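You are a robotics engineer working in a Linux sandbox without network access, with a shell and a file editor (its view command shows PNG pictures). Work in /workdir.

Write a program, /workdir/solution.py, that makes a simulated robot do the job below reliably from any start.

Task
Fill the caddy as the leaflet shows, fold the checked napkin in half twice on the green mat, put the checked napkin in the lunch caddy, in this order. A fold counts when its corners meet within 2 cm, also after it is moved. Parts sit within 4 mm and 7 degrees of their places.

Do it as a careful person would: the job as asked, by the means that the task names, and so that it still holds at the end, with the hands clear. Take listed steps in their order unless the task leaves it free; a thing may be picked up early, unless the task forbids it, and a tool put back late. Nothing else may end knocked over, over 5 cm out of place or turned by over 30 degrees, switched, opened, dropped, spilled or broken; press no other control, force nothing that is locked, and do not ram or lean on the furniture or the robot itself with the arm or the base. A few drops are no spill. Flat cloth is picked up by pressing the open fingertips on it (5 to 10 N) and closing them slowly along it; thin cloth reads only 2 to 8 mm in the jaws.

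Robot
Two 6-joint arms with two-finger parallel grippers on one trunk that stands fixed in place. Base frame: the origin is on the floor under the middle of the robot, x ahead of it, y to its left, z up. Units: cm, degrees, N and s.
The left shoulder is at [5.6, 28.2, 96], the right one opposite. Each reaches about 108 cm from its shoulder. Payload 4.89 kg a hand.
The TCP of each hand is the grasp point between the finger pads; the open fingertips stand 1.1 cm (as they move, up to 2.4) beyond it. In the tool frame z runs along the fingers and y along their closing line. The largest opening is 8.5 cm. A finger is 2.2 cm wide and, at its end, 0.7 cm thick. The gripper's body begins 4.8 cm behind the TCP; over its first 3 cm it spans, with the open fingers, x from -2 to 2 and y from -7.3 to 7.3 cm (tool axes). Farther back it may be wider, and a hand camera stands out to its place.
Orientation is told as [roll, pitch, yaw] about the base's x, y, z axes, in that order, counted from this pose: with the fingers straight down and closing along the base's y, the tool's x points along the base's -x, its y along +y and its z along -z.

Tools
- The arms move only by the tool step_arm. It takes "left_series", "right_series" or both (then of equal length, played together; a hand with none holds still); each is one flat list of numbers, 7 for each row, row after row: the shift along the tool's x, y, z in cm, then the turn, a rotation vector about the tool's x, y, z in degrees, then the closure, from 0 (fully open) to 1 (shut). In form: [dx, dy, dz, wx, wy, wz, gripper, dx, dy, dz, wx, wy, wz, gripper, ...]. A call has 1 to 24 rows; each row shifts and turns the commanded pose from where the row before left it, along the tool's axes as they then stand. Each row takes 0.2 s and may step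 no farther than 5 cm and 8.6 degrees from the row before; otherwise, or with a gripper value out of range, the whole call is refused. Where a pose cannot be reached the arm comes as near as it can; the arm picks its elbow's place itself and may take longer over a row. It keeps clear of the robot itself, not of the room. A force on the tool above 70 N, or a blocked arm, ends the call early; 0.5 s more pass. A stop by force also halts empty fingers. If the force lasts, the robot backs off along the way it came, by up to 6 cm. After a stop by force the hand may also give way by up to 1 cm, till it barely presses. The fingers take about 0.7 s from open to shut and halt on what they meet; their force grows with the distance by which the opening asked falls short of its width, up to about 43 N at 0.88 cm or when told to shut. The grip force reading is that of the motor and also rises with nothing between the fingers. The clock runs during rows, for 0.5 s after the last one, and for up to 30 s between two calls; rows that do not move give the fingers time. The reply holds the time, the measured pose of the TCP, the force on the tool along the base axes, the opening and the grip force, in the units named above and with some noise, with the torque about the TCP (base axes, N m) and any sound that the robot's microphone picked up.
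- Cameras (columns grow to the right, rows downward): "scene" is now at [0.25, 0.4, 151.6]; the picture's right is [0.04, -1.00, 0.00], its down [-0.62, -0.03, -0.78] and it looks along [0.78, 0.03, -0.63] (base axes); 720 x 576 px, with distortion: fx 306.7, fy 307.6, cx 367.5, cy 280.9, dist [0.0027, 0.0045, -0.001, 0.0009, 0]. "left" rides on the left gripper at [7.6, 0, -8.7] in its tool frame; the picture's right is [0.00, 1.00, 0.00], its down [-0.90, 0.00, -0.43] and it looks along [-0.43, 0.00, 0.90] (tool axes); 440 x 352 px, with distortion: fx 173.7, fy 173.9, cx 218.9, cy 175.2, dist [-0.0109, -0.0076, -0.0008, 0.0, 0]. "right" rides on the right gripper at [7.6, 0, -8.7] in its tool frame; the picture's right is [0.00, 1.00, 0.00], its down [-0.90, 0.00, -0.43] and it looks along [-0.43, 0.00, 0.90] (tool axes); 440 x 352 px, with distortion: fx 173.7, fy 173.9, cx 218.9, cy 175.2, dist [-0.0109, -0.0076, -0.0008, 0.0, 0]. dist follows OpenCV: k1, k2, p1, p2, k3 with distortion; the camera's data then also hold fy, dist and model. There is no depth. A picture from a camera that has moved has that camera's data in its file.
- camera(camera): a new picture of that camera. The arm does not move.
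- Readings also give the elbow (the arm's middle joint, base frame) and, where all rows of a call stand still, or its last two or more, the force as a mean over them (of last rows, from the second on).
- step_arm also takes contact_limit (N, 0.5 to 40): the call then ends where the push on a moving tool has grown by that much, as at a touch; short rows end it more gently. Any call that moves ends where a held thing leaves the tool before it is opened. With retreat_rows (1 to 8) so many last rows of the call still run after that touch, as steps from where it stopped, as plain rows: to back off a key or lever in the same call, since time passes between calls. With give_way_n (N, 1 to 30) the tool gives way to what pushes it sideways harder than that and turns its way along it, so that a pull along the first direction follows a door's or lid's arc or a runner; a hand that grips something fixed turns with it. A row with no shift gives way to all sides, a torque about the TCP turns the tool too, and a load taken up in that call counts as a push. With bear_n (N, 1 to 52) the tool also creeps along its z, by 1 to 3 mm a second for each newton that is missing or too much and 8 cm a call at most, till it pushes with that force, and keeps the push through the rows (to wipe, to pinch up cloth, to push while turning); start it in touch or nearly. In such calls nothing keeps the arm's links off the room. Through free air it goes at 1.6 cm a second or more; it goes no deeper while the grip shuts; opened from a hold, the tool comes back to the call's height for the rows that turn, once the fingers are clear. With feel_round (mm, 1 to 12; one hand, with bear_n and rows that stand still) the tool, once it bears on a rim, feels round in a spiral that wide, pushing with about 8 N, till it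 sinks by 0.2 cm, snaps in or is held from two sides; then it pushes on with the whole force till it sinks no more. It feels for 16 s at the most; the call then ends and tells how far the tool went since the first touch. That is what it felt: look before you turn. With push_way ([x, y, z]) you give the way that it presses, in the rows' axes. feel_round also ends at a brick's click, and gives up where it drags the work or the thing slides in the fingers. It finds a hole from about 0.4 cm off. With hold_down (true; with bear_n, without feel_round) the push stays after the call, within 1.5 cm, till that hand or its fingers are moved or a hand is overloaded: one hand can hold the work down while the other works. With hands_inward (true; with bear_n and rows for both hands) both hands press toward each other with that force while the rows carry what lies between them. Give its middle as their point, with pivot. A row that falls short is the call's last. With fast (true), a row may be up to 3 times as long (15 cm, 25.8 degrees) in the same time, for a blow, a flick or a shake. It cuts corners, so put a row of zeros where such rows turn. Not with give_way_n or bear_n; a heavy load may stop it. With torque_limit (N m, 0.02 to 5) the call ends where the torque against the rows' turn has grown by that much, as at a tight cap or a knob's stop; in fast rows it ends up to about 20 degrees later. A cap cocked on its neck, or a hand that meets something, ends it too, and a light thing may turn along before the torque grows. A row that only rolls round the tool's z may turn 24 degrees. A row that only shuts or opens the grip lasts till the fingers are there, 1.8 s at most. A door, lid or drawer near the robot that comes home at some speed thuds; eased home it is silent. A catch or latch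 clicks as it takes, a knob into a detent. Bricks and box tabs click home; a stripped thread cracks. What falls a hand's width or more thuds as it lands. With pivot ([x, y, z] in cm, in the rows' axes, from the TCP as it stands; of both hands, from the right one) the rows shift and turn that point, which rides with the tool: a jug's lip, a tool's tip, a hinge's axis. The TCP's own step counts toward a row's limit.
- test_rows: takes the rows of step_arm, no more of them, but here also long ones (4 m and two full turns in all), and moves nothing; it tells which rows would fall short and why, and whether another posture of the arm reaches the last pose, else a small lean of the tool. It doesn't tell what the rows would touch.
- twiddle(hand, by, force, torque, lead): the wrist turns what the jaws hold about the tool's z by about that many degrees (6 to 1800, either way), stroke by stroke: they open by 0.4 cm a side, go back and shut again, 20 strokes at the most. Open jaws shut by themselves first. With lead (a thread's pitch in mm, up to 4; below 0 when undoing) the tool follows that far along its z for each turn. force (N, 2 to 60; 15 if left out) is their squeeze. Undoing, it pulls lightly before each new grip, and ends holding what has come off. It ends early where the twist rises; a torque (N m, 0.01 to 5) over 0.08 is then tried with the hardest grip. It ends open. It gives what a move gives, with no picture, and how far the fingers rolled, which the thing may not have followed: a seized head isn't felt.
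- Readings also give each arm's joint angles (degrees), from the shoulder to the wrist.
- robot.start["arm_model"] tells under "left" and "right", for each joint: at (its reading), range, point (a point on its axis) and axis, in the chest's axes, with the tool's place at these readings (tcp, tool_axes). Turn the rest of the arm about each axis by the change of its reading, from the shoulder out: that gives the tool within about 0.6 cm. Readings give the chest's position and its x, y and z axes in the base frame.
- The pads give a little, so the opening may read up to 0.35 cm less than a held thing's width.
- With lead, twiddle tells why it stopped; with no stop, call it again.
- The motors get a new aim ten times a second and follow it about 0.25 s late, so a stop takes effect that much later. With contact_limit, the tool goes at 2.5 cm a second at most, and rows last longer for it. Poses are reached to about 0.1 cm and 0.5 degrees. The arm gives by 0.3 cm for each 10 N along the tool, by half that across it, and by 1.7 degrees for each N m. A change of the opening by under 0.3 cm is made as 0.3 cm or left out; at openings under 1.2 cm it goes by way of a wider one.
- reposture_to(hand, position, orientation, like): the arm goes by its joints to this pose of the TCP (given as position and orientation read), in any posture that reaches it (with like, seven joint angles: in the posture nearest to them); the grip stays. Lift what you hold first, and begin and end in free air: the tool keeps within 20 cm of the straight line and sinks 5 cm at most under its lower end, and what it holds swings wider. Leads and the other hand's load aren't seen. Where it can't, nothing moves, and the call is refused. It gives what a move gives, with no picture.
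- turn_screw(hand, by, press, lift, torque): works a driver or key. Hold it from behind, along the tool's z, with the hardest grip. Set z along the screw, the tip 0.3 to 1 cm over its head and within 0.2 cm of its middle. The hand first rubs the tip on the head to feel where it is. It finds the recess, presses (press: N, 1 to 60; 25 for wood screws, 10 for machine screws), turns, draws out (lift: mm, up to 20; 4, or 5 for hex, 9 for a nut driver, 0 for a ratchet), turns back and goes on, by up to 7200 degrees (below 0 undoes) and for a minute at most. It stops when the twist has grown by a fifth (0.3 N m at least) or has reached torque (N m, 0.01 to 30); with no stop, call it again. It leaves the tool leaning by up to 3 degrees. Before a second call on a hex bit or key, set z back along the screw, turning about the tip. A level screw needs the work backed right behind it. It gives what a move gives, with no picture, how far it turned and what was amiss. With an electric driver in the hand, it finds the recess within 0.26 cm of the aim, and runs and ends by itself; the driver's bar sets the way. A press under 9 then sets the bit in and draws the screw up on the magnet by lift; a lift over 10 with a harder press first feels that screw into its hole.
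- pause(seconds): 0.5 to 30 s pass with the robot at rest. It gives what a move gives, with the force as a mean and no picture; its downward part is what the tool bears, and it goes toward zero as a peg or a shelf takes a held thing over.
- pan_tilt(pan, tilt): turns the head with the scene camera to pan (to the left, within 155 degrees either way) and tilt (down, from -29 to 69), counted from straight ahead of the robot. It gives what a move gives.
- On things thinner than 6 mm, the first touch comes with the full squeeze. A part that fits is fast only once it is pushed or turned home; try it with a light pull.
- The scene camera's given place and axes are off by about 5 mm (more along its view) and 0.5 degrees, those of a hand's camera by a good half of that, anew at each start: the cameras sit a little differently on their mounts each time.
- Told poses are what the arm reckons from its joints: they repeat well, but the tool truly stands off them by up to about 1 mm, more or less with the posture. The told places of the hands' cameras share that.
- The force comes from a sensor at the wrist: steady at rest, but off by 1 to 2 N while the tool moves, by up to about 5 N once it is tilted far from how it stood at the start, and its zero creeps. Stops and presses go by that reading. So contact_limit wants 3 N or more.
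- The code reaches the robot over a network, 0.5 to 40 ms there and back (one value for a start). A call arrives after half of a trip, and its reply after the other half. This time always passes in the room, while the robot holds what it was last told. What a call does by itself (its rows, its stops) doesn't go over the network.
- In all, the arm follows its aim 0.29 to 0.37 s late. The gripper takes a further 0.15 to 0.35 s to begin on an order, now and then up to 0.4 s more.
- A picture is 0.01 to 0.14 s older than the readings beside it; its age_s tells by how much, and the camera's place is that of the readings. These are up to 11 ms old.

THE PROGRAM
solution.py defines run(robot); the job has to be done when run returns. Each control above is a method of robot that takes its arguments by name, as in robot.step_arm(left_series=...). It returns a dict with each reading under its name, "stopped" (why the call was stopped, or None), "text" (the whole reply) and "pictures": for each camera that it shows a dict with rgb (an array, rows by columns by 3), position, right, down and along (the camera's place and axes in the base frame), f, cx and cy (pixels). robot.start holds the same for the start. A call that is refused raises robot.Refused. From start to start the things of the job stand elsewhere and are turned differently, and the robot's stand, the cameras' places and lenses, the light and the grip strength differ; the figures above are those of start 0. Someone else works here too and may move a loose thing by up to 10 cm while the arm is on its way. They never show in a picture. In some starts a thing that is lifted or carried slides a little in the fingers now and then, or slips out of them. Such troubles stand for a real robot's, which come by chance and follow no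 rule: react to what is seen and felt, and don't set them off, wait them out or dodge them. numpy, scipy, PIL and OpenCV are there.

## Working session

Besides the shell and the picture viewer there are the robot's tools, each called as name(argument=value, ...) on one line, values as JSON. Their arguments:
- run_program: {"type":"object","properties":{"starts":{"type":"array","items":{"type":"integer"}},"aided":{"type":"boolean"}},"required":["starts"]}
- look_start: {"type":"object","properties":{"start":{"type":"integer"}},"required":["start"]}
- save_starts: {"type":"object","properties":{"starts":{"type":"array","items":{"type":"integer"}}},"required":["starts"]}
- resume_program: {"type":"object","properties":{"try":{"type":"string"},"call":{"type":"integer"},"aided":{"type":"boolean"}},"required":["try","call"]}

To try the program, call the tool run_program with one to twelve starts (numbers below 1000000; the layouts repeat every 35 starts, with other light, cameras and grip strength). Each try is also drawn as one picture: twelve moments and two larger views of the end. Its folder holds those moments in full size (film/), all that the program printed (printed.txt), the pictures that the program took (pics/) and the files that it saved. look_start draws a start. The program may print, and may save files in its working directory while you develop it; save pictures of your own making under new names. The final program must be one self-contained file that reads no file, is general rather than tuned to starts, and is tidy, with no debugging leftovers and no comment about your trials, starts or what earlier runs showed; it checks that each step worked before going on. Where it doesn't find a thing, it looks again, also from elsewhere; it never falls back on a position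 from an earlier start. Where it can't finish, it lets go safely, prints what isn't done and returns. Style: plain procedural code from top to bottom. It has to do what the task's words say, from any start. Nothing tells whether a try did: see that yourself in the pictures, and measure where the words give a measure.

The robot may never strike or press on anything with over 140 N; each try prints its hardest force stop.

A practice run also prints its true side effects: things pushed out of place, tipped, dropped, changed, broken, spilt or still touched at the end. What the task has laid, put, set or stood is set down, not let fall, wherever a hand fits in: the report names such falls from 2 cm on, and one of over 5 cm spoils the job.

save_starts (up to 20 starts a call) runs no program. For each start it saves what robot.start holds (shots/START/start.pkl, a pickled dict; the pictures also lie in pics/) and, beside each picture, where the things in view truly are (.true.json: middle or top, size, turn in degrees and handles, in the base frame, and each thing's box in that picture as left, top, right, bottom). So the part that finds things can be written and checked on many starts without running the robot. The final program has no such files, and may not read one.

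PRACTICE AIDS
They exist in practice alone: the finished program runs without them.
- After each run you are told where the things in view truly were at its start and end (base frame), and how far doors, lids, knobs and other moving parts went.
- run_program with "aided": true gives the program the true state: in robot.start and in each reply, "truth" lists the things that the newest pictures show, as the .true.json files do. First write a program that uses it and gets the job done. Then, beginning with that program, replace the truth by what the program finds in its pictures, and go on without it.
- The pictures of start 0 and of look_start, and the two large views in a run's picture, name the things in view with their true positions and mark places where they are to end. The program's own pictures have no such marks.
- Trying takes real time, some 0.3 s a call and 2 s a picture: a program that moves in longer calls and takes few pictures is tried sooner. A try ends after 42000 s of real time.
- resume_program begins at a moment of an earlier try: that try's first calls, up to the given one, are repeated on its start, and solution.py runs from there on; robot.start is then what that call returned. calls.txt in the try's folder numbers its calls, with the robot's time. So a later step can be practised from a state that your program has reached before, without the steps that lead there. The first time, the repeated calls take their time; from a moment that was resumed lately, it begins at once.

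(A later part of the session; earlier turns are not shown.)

View /workdir/dev/a.png

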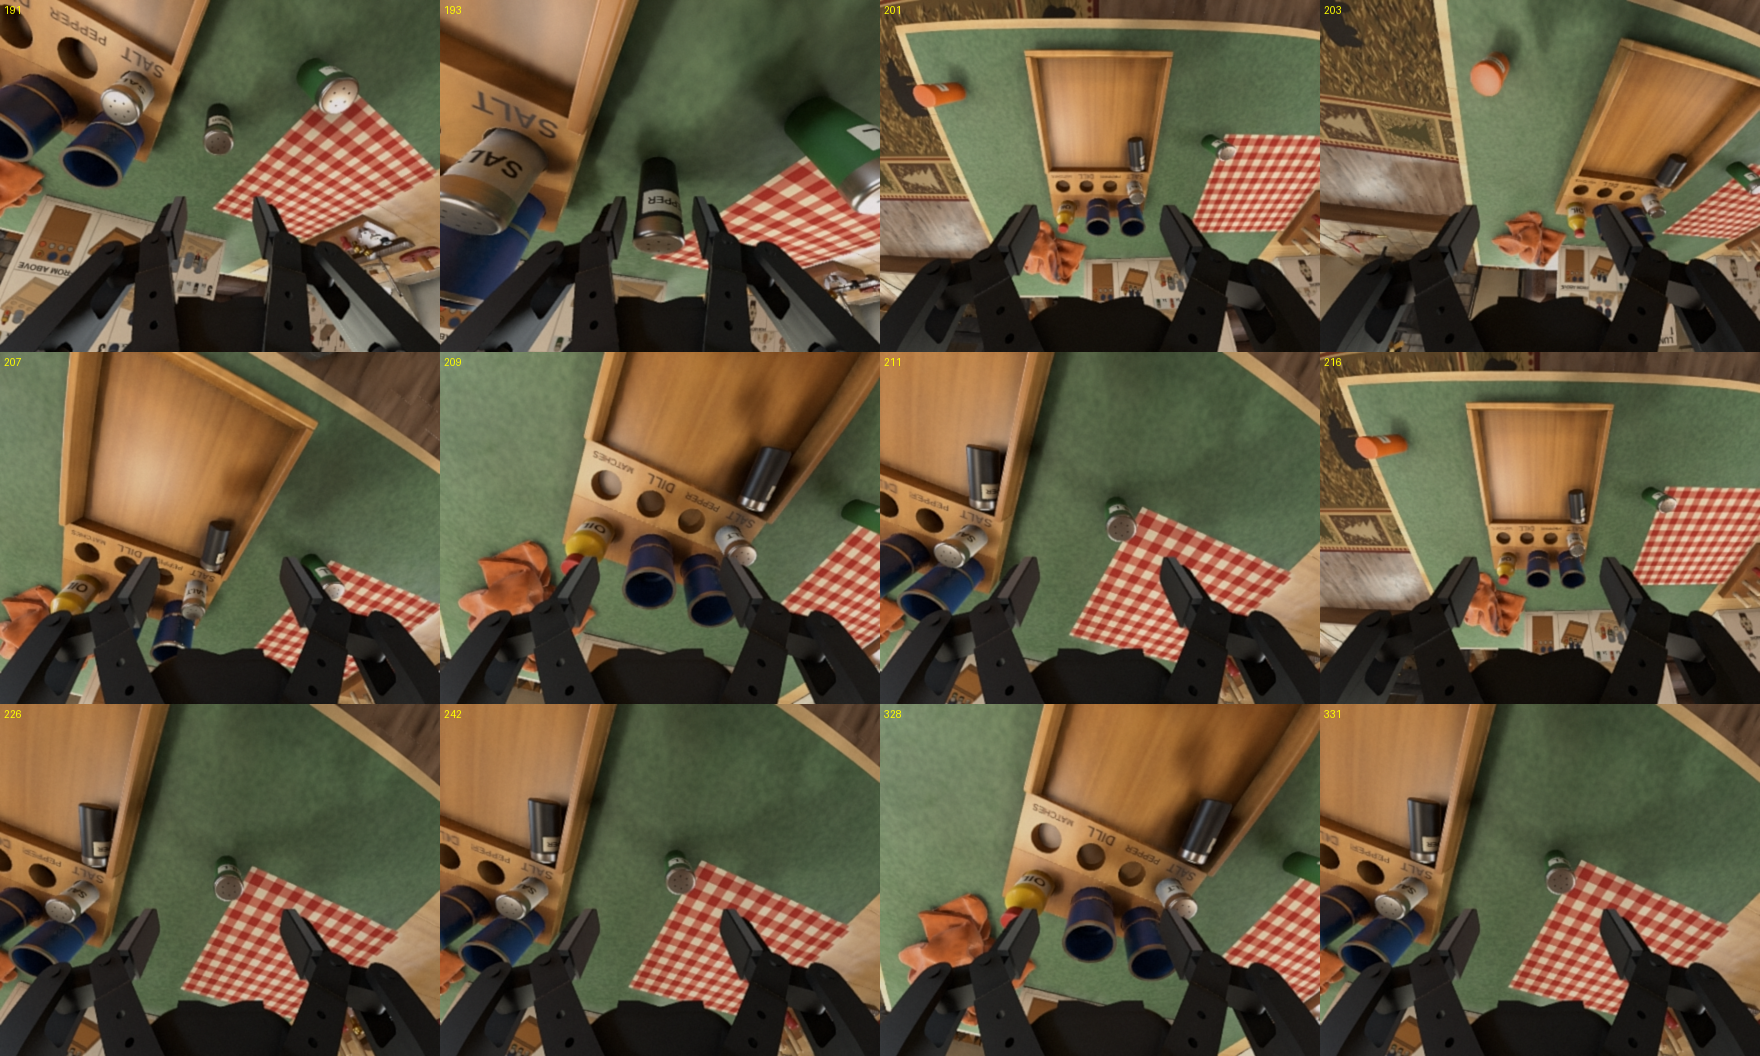

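View /workdir/dev/b.png

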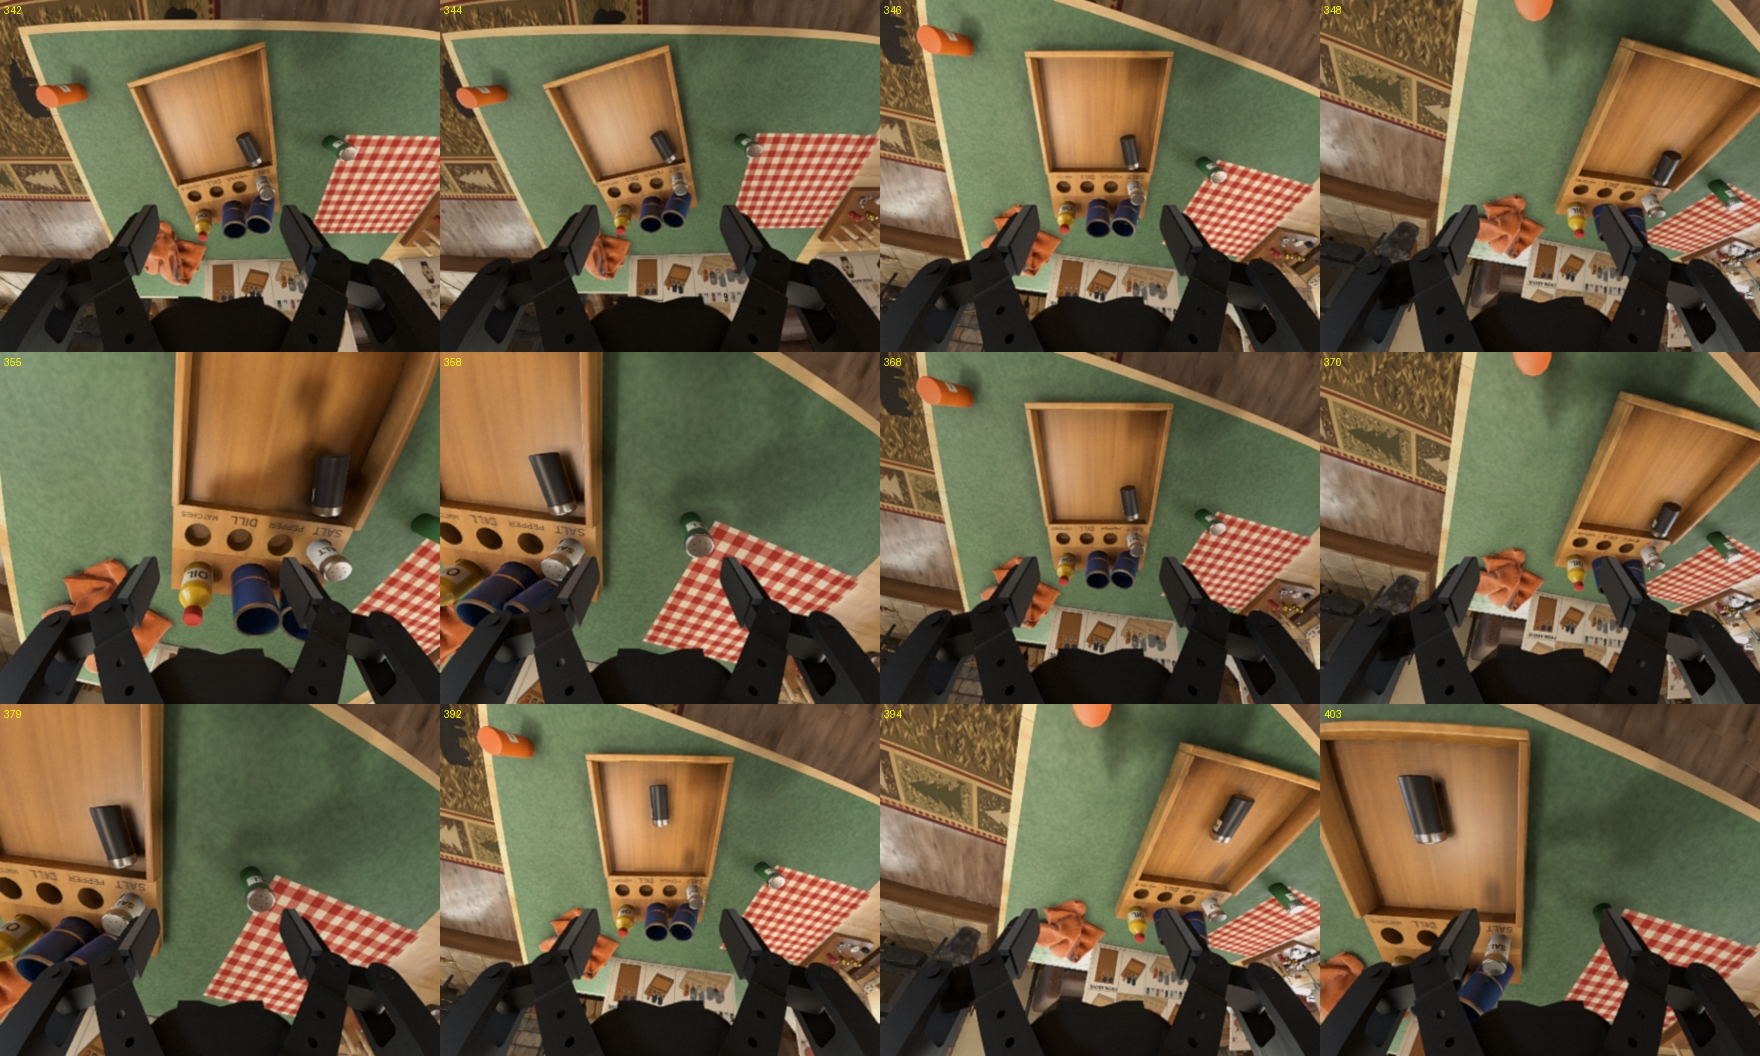

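```bash
cd /workdir; cat src/a_head.py src/b_motion.py; cat dev/hooks.py; ls dev | head -100
```

```text
"""Fill the lunch caddy, fold the checked napkin twice and lay it in the caddy's tray.

Lengths are in cm, angles in degrees, places in the robot's base frame unless said otherwise.
"""
import functools
import itertools

import cv2
import numpy as np
from scipy.ndimage import gaussian_filter1d
from scipy.optimize import least_squares
from scipy.spatial.transform import Rotation

UP = np.array([0.0, 0.0, 1.0])
FINGERS_DOWN = np.diag([-1.0, 1.0, -1.0])
HANDS = ('left', 'right')
ARM_BASE = {'left': np.array([6.0, 42.0, 96.0]), 'right': np.array([6.0, -42.0, 96.0])}
WIDE = 8.5

# The caddy in its own frame: origin on the mat under its middle, x toward the end with the holes.
CADDY_HALF = np.array([17.5, 11.3])
RIM, BLOCK_TOP, FLOOR = 4.0, 2.9, 0.6
BLOCK_FRONT = 4.12
TRAY = list(itertools.product((0.8 - CADDY_HALF[0], BLOCK_FRONT), (0.8 - CADDY_HALF[1], CADDY_HALF[1] - 0.8)))
HOLES = {'left cup': (14.0, 7.38, 2.82), 'middle cup': (14.0, 0.0, 2.82), 'oil': (14.0, -7.38, 2.12),
         'salt': (7.92, 8.08, 1.68), 'pepper': (7.92, 2.69, 1.68), 'dill': (7.92, -2.69, 1.68),
         'matches': (7.92, -8.08, 1.68)}

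# The right hand's place, in that frame, its tilt and its heading for a picture of the whole caddy.
OVERVIEW = ((-6, 0, 28), 5, 0)

# The leaflet's steps: what goes into which hole, and how high its foot then stands.
LEAFLET = [('cup', 'left cup', FLOOR), ('cup', 'middle cup', FLOOR),
           ('cup', 'left cup', FLOOR + 4.1), ('cup', 'middle cup', FLOOR + 4.1), ('oil', 'oil', FLOOR),
           ('salt', 'salt', FLOOR), ('pepper', 'pepper', FLOOR), ('dill', 'dill', FLOOR),
           ('matches', 'matches', FLOOR)]

# Parts are round. hold: height of the grasp point over the foot; seam: height at which a cap or lid begins;
# sides: (from, to, radius); patches: (height, radius, colour); rings: (height, radius, from, to, whence) of edges,
# in degrees round from the side in view, that show to a camera between two heights along the part.
ALWAYS, ABOVE, BESIDE, BELOW = (-np.inf, np.inf), (8, np.inf), (-np.inf, 8), (-np.inf, -1)
SHAKER = dict(radius=1.56, height=6.7, hold=5.6, seam=5.4, sides=[(0.5, 5.2, 1.53), (5.7, 6.3, 1.52)],
              rings=[(0.03, 1.48, 6, 66, ALWAYS), (5.46, 1.56, 6, 66, ALWAYS), (6.58, 1.46, 100, 174, ABOVE),
                     (6.58, 1.46, 6, 66, BESIDE), (0.03, 1.48, 100, 174, BELOW)])
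PARTS = {
    'cup': dict(radius=2.68, height=5.0, hold=4.9, sides=[(1.2, 4.4, 2.66)],
                rings=[(0.0, 2.27, 4, 36, ALWAYS), (4.75, 2.7, 6, 66, ALWAYS), (4.91, 2.34, 6, 66, ABOVE),
                       (4.92, 2.36, 100, 174, ABOVE), (4.95, 2.68, 70, 130, ABOVE),
                       (0.9, 2.66, 6, 66, BESIDE), (0.0, 2.27, 100, 174, BELOW)],
                patches=[(1.8, 2.68, 'blue'), (3.0, 2.68, 'blue'), (4.1, 2.68, 'blue'), (5.0, 1.2, 'blue')]),
    'oil': dict(radius=2.0, height=9.7, hold=6.6, sides=[(0.6, 6.3, 1.97), (8.8, 9.5, 1.02)],
                rings=[(0.08, 1.93, 6, 66, ALWAYS), (8.51, 0.98, 10, 60, ALWAYS), (9.68, 0.96, 105, 170, ABOVE),
                       (9.68, 0.96, 10, 60, BESIDE), (0.08, 1.93, 100, 174, BELOW)],
                patches=[(1.2, 2.0, 'yellow'), (2.6, 2.0, 'yellow'), (7.1, 1.7, 'yellow'), (9.7, 0.3, 'red')]),
    'matches': dict(radius=1.6, height=7.6, hold=6.6, seam=6.0, sides=[(0.5, 5.8, 1.55), (6.3, 7.3, 1.63)],
                    rings=[(0.02, 1.5, 6, 66, ALWAYS), (7.48, 1.57, 100, 174, ABOVE),
                           (7.48, 1.57, 6, 66, BESIDE), (0.02, 1.5, 100, 174, BELOW)],
                    patches=[(1.0, 1.56, 'orange'), (2.0, 1.56, 'orange'), (3.1, 1.56, 'orange'),
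                             (6.7, 1.65, 'orange')]),
    **{kind: dict(SHAKER, patches=[(0.9, 1.56, colour), (1.8, 1.56, colour), (2.7, 1.56, colour), (6.6, 0.7, 'grey')])
       for kind, colour in (('salt', 'grey'), ('pepper', 'black'), ('dill', 'green'))}}

# The napkin's side; how far it hangs over the table's edge to be taken; how far in from its corners it is held.
NAPKIN, OVERHANG, INSET = 30.0, 2.2, 1.5

# A side that is let go unfurls farther than it reached into the jaws, by so many times the cloth's thickness.
UNFURL = 1.25

# The twice folded napkin rolls under the fingers that drag it, and ends about this far behind them.
LAG = 0.55

# Colours, each a line through shades: log of red/green, blue/green and brightness, against the mat's.
COLOURS = {'mat': ((0, 0, -0.8), (0, 0, 0.3)),
           'wood': ((0.25, -0.04, 0.45), (0.55, -0.35, 0.0)),
           'red': ((0.6, 0.17, 0.1), (1.3, 0.05, -0.5)),
           'grey': ((0.15, 0.09, -0.5), (0.25, 0.2, 0.7)),
           'blue': ((-0.05, 0.17, -0.8), (-0.1, 0.85, -1.6), (-0.2, 0.7, -0.4), (0.38, 0.35, -0.9)),
           'black': ((0.07, -0.05, -2.2), (0.07, -0.05, -1.2), (0.25, 0.21, -0.6), (0.43, 0.0, -1.4)),
           'green': ((-0.13, -0.17, -0.9), (-0.3, -0.45, -1.2), (-0.14, -0.24, -0.2)),
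           'yellow': ((0.1, -0.25, -0.8), (0.45, -1.3, -0.5), (0.28, -0.5, 0.3)),
           'orange': ((0.68, -0.3, -0.8), (1.05, -0.8, -0.6), (0.68, -0.2, 0.1))}

# Parts mirror the ground they rest on, so in the tray their colours are told against its wood.
TRAY_COLOURS = {'mat': ((-0.4, 0.15, -0.1), (-0.4, 0.15, 0.1)),
                'wood': ((-0.12, 0.2, 0.4), (0.03, -0.03, 0.0), (0.1, -0.2, -0.55)),
                'red': ((0.3, 0.35, -0.1), (0.9, 0.2, -0.8)),
                'grey': ((-0.03, 0.13, -0.6), (-0.15, 0.33, -0.1), (-0.3, 0.5, 0.5)),
                'blue': ((0.03, 0.3, -0.7), (-0.15, 0.75, -0.65), (-0.7, 0.9, -0.3), (-0.5, 1.0, -1.6)),
                'black': ((0.18, -0.3, -1.7), (0.08, -0.08, -1.15), (-0.15, 0.2, -1.4), (-0.25, 0.44, -0.6)),
                'green': ((-0.13, -0.3, -1.1), (-0.5, -0.35, -1.1), (-0.62, 0.05, -0.25)),
                'yellow': ((0.02, -0.45, -0.4), (0.05, -1.2, -0.8), (-0.15, -0.5, 0.1)),
                'orange': ((0.62, -0.95, -1.2), (0.4, -0.4, -0.5), (0.28, -0.08, 0.05))}

state = {}


class GiveUp(Exception):
    """The job can't be carried on safely."""


# ---------------------------------------------------------------- moving the arms

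def unit(vector):
    return np.asarray(vector, float) / np.linalg.norm(vector)


def turned(axis, angle):
    return Rotation.from_rotvec(np.asarray(axis, float) * angle, degrees=True).as_matrix()


def bearing(vector):
    return float(np.degrees(np.arctan2(vector[1], vector[0])))


def hand_axes(tilt=0.0, heading=0.0):
    """Tool axes with the fingers leaning by tilt toward heading and closing across that heading."""
    return Rotation.from_euler('yz', [-tilt, heading], degrees=True).as_matrix() @ FINGERS_DOWN


def reading(hand, name):
    return state['reply'][f'{hand}_{name}']


def measured(hand):
    axes = Rotation.from_euler('xyz', reading(hand, 'orientation'), degrees=True).as_matrix() @ FINGERS_DOWN
    return np.array(reading(hand, 'position'), float), axes


def tip_depth(width):
    """How far the fingertips stand beyond the grasp point at this opening."""
    return np.sqrt(5.75 ** 2 - (width / 2 - 0.57) ** 2) - 3.3


def forearm_end(hand, position, axes):
    """Where a pose puts the end of the forearm, seen from the upper arm's root; and the normal of the arm's plane."""
    wrist = position - 24.2 * axes[:, 2] - ARM_BASE[hand]
    offset = 13.4 if hand == 'right' else -13.4
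    swing = np.arctan2(wrist[1], wrist[0]) - np.arcsin(offset / max(np.hypot(*wrist[:2]), 14))
    normal = np.array([-np.sin(swing), np.cos(swing), 0])
    return wrist - offset * normal - 10 * unit(np.cross(axes[:, 2], normal)), normal


def spare_reach(hand, position, axes):
    """The length of arm that a pose leaves unused."""
    return 81.7 - np.linalg.norm(forearm_end(hand, position, axes)[0])


def comfortable(position, axes, rise):
    """Whether the right hand can take a pose and rise from it, its wrist well bent and clear of the things below."""
    end, normal = forearm_end('right', position, axes)
    return (min(spare_reach('right', position + way, axes) for way in (0, rise)) > 0.8
            and abs(axes[:, 2] @ normal) < 0.75 and ARM_BASE['right'][2] + end[2] > state['table'] + 14)


def within_reach(hand, position, axes):
    """The pose, drawn back toward the arm's base as far as is needed to reach it."""
    position = np.array(position, float)
    inward = unit((ARM_BASE[hand] - position) * [1, 1, 0])
    while spare_reach(hand, position, axes) < 1.0:
        position = position + 0.5 * inward
    return position, axes


def viewing_pose(hand, spot, distance, way=(-0.17, 0)):
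    """The most upright pose within reach from which a hand's camera sees a spot on the mat, that way off the tool."""
    for tilt in range(0, 46, 3):
        axes = hand_axes(tilt, bearing(spot - ARM_BASE[hand][:2]))
        position, ray = [*spot, state['table']] - axes @ [7.6, 0, -8.7], axes @ unit([*way, 1])
        position = position - ray * max(distance, (position[2] - state['table'] - 14) / ray[2])
        if spare_reach(hand, position, axes) > 1.5:
            break
    return position, axes


@functools.cache
def hand_balls(width):
    """Balls (x, y, z, radius in the tool frame) that cover the gripper and, last, its wrist and camera."""
    h, tip = width / 2, tip_depth(width)
    half = [(x, h + r, tip - back, r) for x in (-0.8, 0, 0.8)
            for back, r in ((0.3, 0.37), (1.0, 0.42), (1.8, 0.5), (2.6, 0.58), (3.4, 0.68))]
    half += [(x, h + 0.8, tip - 4.5, 0.7) for x in (-1.3, 0, 1.3)]
    half += [(x, h + 1.7, tip - 4.4, 0.7) for x in (-0.6, 0.6)]
    half += [(x, y, z, 0.75) for x in (-0.6, 0.6) for y, z in np.linspace((h + 2.5, tip - 5.1), (6.2, -7.8), 5)]
    half += [(x, y, z, 0.7) for x in (-1.3, 1.3) for y, z in np.linspace((h + 0.8, tip - 4.5), (1.3, -7.7), 5)]
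    body = [(0, 0, -7, 2.2), (0, 0, -10, 4.1), (0, 0, -14, 4.2), (0, 0, -19, 4.6), (8.2, 0, -10, 2.4), (5, 0, -11, 1.3)]
    return np.array(half + [(x, -y, z, r) for x, y, z, r in half] + body)


def underside(axes, width):
    """How far the hand reaches below its grasp point."""
    balls = hand_balls(width)
    return (balls[:, 3] - balls[:, :3] @ axes[2]).max()


def clearance(position, axes, width, posts):
    """The least gap between the hand and upright cylinders (x, y, radius, top)."""
    balls = hand_balls(width)
    centres = position + balls[:, :3] @ axes.T
    posts = np.array(posts, float).reshape(-1, 4)
    beside = np.linalg.norm(centres[:, None, :2] - posts[:, :2], axis=2) - posts[:, 2]
    above = centres[:, None, 2] - posts[:, 3]
    gap = np.hypot(np.maximum(beside, 0), np.maximum(above, 0)) + np.minimum(np.maximum(beside, above), 0)
    return (gap - balls[:, 3:]).min(initial=99.0)


def play(robot, ways, **options):
    """Run ways (hand: list of position, axes, opening) together; returns why they were stopped, or None."""
    last = {hand: measured(hand) for hand in ways}
    for first in range(0, len(next(iter(ways.values()))), 24):
        series = {}
        for hand, way in ways.items():
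            rows = []
            for position, axes, width in way[first:first + 24]:
                here, here_axes = last[hand]
                rows += [*here_axes.T @ (position - here),
                         *Rotation.from_matrix(here_axes.T @ axes).as_rotvec(degrees=True), 1 - width / WIDE]
                last[hand], state['width'][hand] = (position, axes), width
            series[f'{hand}_series'] = [float(number) for number in rows]
        state['reply'] = robot.step_arm(**series, **options)
        stop = state['reply']['stopped']
        if stop and 'as much as was asked' not in stop: log('STOP', stop)  #DBG
        if stop and ('passed its limit' in stop or 'blocked' in stop):
            raise GiveUp('an arm has run into something')
        for hand in ways:  #DBG
            if not stop and 'bear_n' not in options and np.linalg.norm(measured(hand)[0] - last[hand][0]) > 0.5: log('STRAYED', hand, measured(hand)[0] - last[hand][0], [l for l in state['reply']['text'].split('\n') if ': [' not in l and len(l) > 40])  #DBG
        if stop or any(np.linalg.norm(measured(hand)[0] - last[hand][0]) > 3 for hand in ways):
            return stop or 'a row fell short'
    return None


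def move(robot, routes, step=3.5, width=None, rest=1, **options):
    """Take each hand through its poses (hand: list of position, axes), all hands reaching theirs together."""
    ways = {hand: [] for hand in routes}
    last = {hand: measured(hand) for hand in routes}
    for poses in zip(*routes.values()):
        changes = {hand: (np.asarray(position, float) - last[hand][0],
                          Rotation.from_matrix(last[hand][1].T @ axes).as_rotvec(degrees=True))
                   for hand, (position, axes) in zip(routes, poses)}
        rows = max(max(np.linalg.norm(offset) / step, np.linalg.norm(turn) / 7.5) for offset, turn in changes.values())
        for hand, (offset, turn) in changes.items():
            position, axes = last[hand]
            opening = state['width'][hand] if width is None else width
            ways[hand] += [(position + offset * share, axes @ turned(turn, share), opening)
                           for share in np.linspace(0, 1, int(rows) + 2)[1:]]
            last[hand] = ways[hand][-1][:2]
    return play(robot, {hand: way + way[-1:] * rest for hand, way in ways.items()}, **options)


def shift(robot, hands, offset, **options):
    """Move the hands by an offset without turning them."""
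    return move(robot, {hand: [(measured(hand)[0] + offset, measured(hand)[1])] for hand in hands}, **options)


def set_jaws(robot, hands, widths, **options):
    return play(robot, {hand: [(*measured(hand), width) for width in widths] for hand in hands}, **options)


def travel(robot, hand, position, axes, width=None, height=15.0):
    """Go to a pose with an empty hand, at a height over the mat that clears everything on it."""
    here, here_axes = measured(hand)
    position, axes = within_reach(hand, position, axes)
    height += state['table']
    if here[2] < height - 1:
        move(robot, {hand: [within_reach(hand, [*here[:2], height], here_axes)]}, step=3.0, rest=0)
    route = [within_reach(hand, [*position[:2], height], axes)] if position[2] < height - 1 else []
    move(robot, {hand: route + [(position, axes)]}, step=4.0, width=width, rest=2)
    if np.linalg.norm(measured(hand)[0] - position) > 0.5:
        move(robot, {hand: [(position, axes)]})


# ---- development hooks
import pickle as _pickle, time as _time
np.set_printoptions(precision=2, suppress=True, linewidth=200)
_KIND = {'enamel cup': 'cup', 'oil bottle': 'oil', 'salt shaker': 'salt', 'pepper shaker': 'pepper', 'dill shaker': 'dill', 'match safe': 'matches'}
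_dev = {'calls': 0, 'truth': [], 'file': None}
def _fmt(a):
    if isinstance(a, (float, np.floating)): return f'{a:.2f}'
    if isinstance(a, (tuple, list)): return '(' + ' '.join(_fmt(b) for b in a) + ')'
    return str(a)
def log(*a):
    with open('log.txt', 'a') as f: f.write(f"{_dev['calls']:3d} {state['reply'].get('time_s', 0):6.1f} " + ' '.join(_fmt(b) for b in a) + '\n')
def report_loose():
    log('LOOSE', [(k, f[:2], a[2]) for k, f, a in state['loose']])
class _Proxy:
    def __init__(s, robot): s.r = robot; s.start = robot.start; s.Refused = robot.Refused
    def __getattr__(s, name):
        def call(**k):
            _dev['calls'] += 1
            r = getattr(s.r, name)(**k)
            if name == 'camera':
                tr = r.get('truth'); tr = (tr['things'] if isinstance(tr, dict) else tr) or []
                _dev['truth'] = tr
                _pickle.dump({'pic': r['pictures'][k['camera']], 'cam': k['camera'], 'truth': tr, 'state': {a: b for a, b in state.items() if a not in ('reply', 'first views')},
                              'r': {a: b for a, b in state['reply'].items() if a not in ('pictures', 'truth')}}, open(f"c{_dev['calls']:03d}.pkl", 'wb'))
                for t in tr:
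                    if t['name'] in _KIND and 'centre' in t and k['camera'] == 'right':
                        p, A = measured('right'); d = np.array(t['centre']) - p
                        if np.linalg.norm(d) < 5.5 or t['tilt'] > 2: log('   true', _KIND[t['name']], t['centre'], 'rel', d, 'tilt', t['tilt'], 'yaw', t['yaw'])
                    if t['name'] == 'checked napkin' and state['seated'] == 9:
                        c = np.array(t['own_corners']); dd = lambda i, j: float(np.linalg.norm(c[i] - c[j]))
                        log('   true napkin', t['own_corners'], 'top', t['top_z'], 'open', t['lies_open'], 'pairs', dd(0, 3), dd(1, 2), 'all', max(dd(i, j) for i in range(4) for j in range(4)))
            else:
                heard = [l for l in r.get('text', '').split('\n') if 'thud' in l or 'click' in l or 'sound' in l]
                if heard: log('HEARD', heard)
            return r
        return call
_run = run
def run(robot):
    t = _time.time()
    try: _run(_Proxy(robot))
    finally: log('END real', _time.time() - t)
a.png
b.png
base.py
c.png
colstat.py
crop.py
ed.py
ev.sh
final_027.py
final_036.py
final_049.py
fitdims.py
harness.py
held.pkl
hooks.py
judge.py
kin.py
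last.py
lib.py
mk.sh
moments
mont.py
nlog.py
o1.txt
o2.txt
ortho.py
p1_motion.py
prof.py
rl.sh
sheet2.py
src_old1
src_old2
src_old3
src_old4
src_old5
src_old6
src_old7
stage.py
stage2.py
summ.py
t.py
t1.py
t10.py
t11.py
t12.py
t13.py
t14.py
t15.py
t16.py
t17.py
t18.py
t19.py
t2.py
t20.py
t21.py
t22.py
t23.py
t24.py
t25.py
t26.py
t27.py
t28.py
t29.py
t3.py
t30.py
t31.py
t32.py
t33.py
t34.py
t35.py
t36.py
t37.py
t38.py
t4.py
t40.py
t41.py
t42.py
t43.py
t44.py
t45.py
t46.py
t47.py
t48.py
t49.py
t5.py
t51.py
t52.py
t53.py
t54.py
t55.py
t56.py
t57.py
t58.py
t59.py
t6.py
t60.py
t61.py
t62.py
t63.py
t64.py
```

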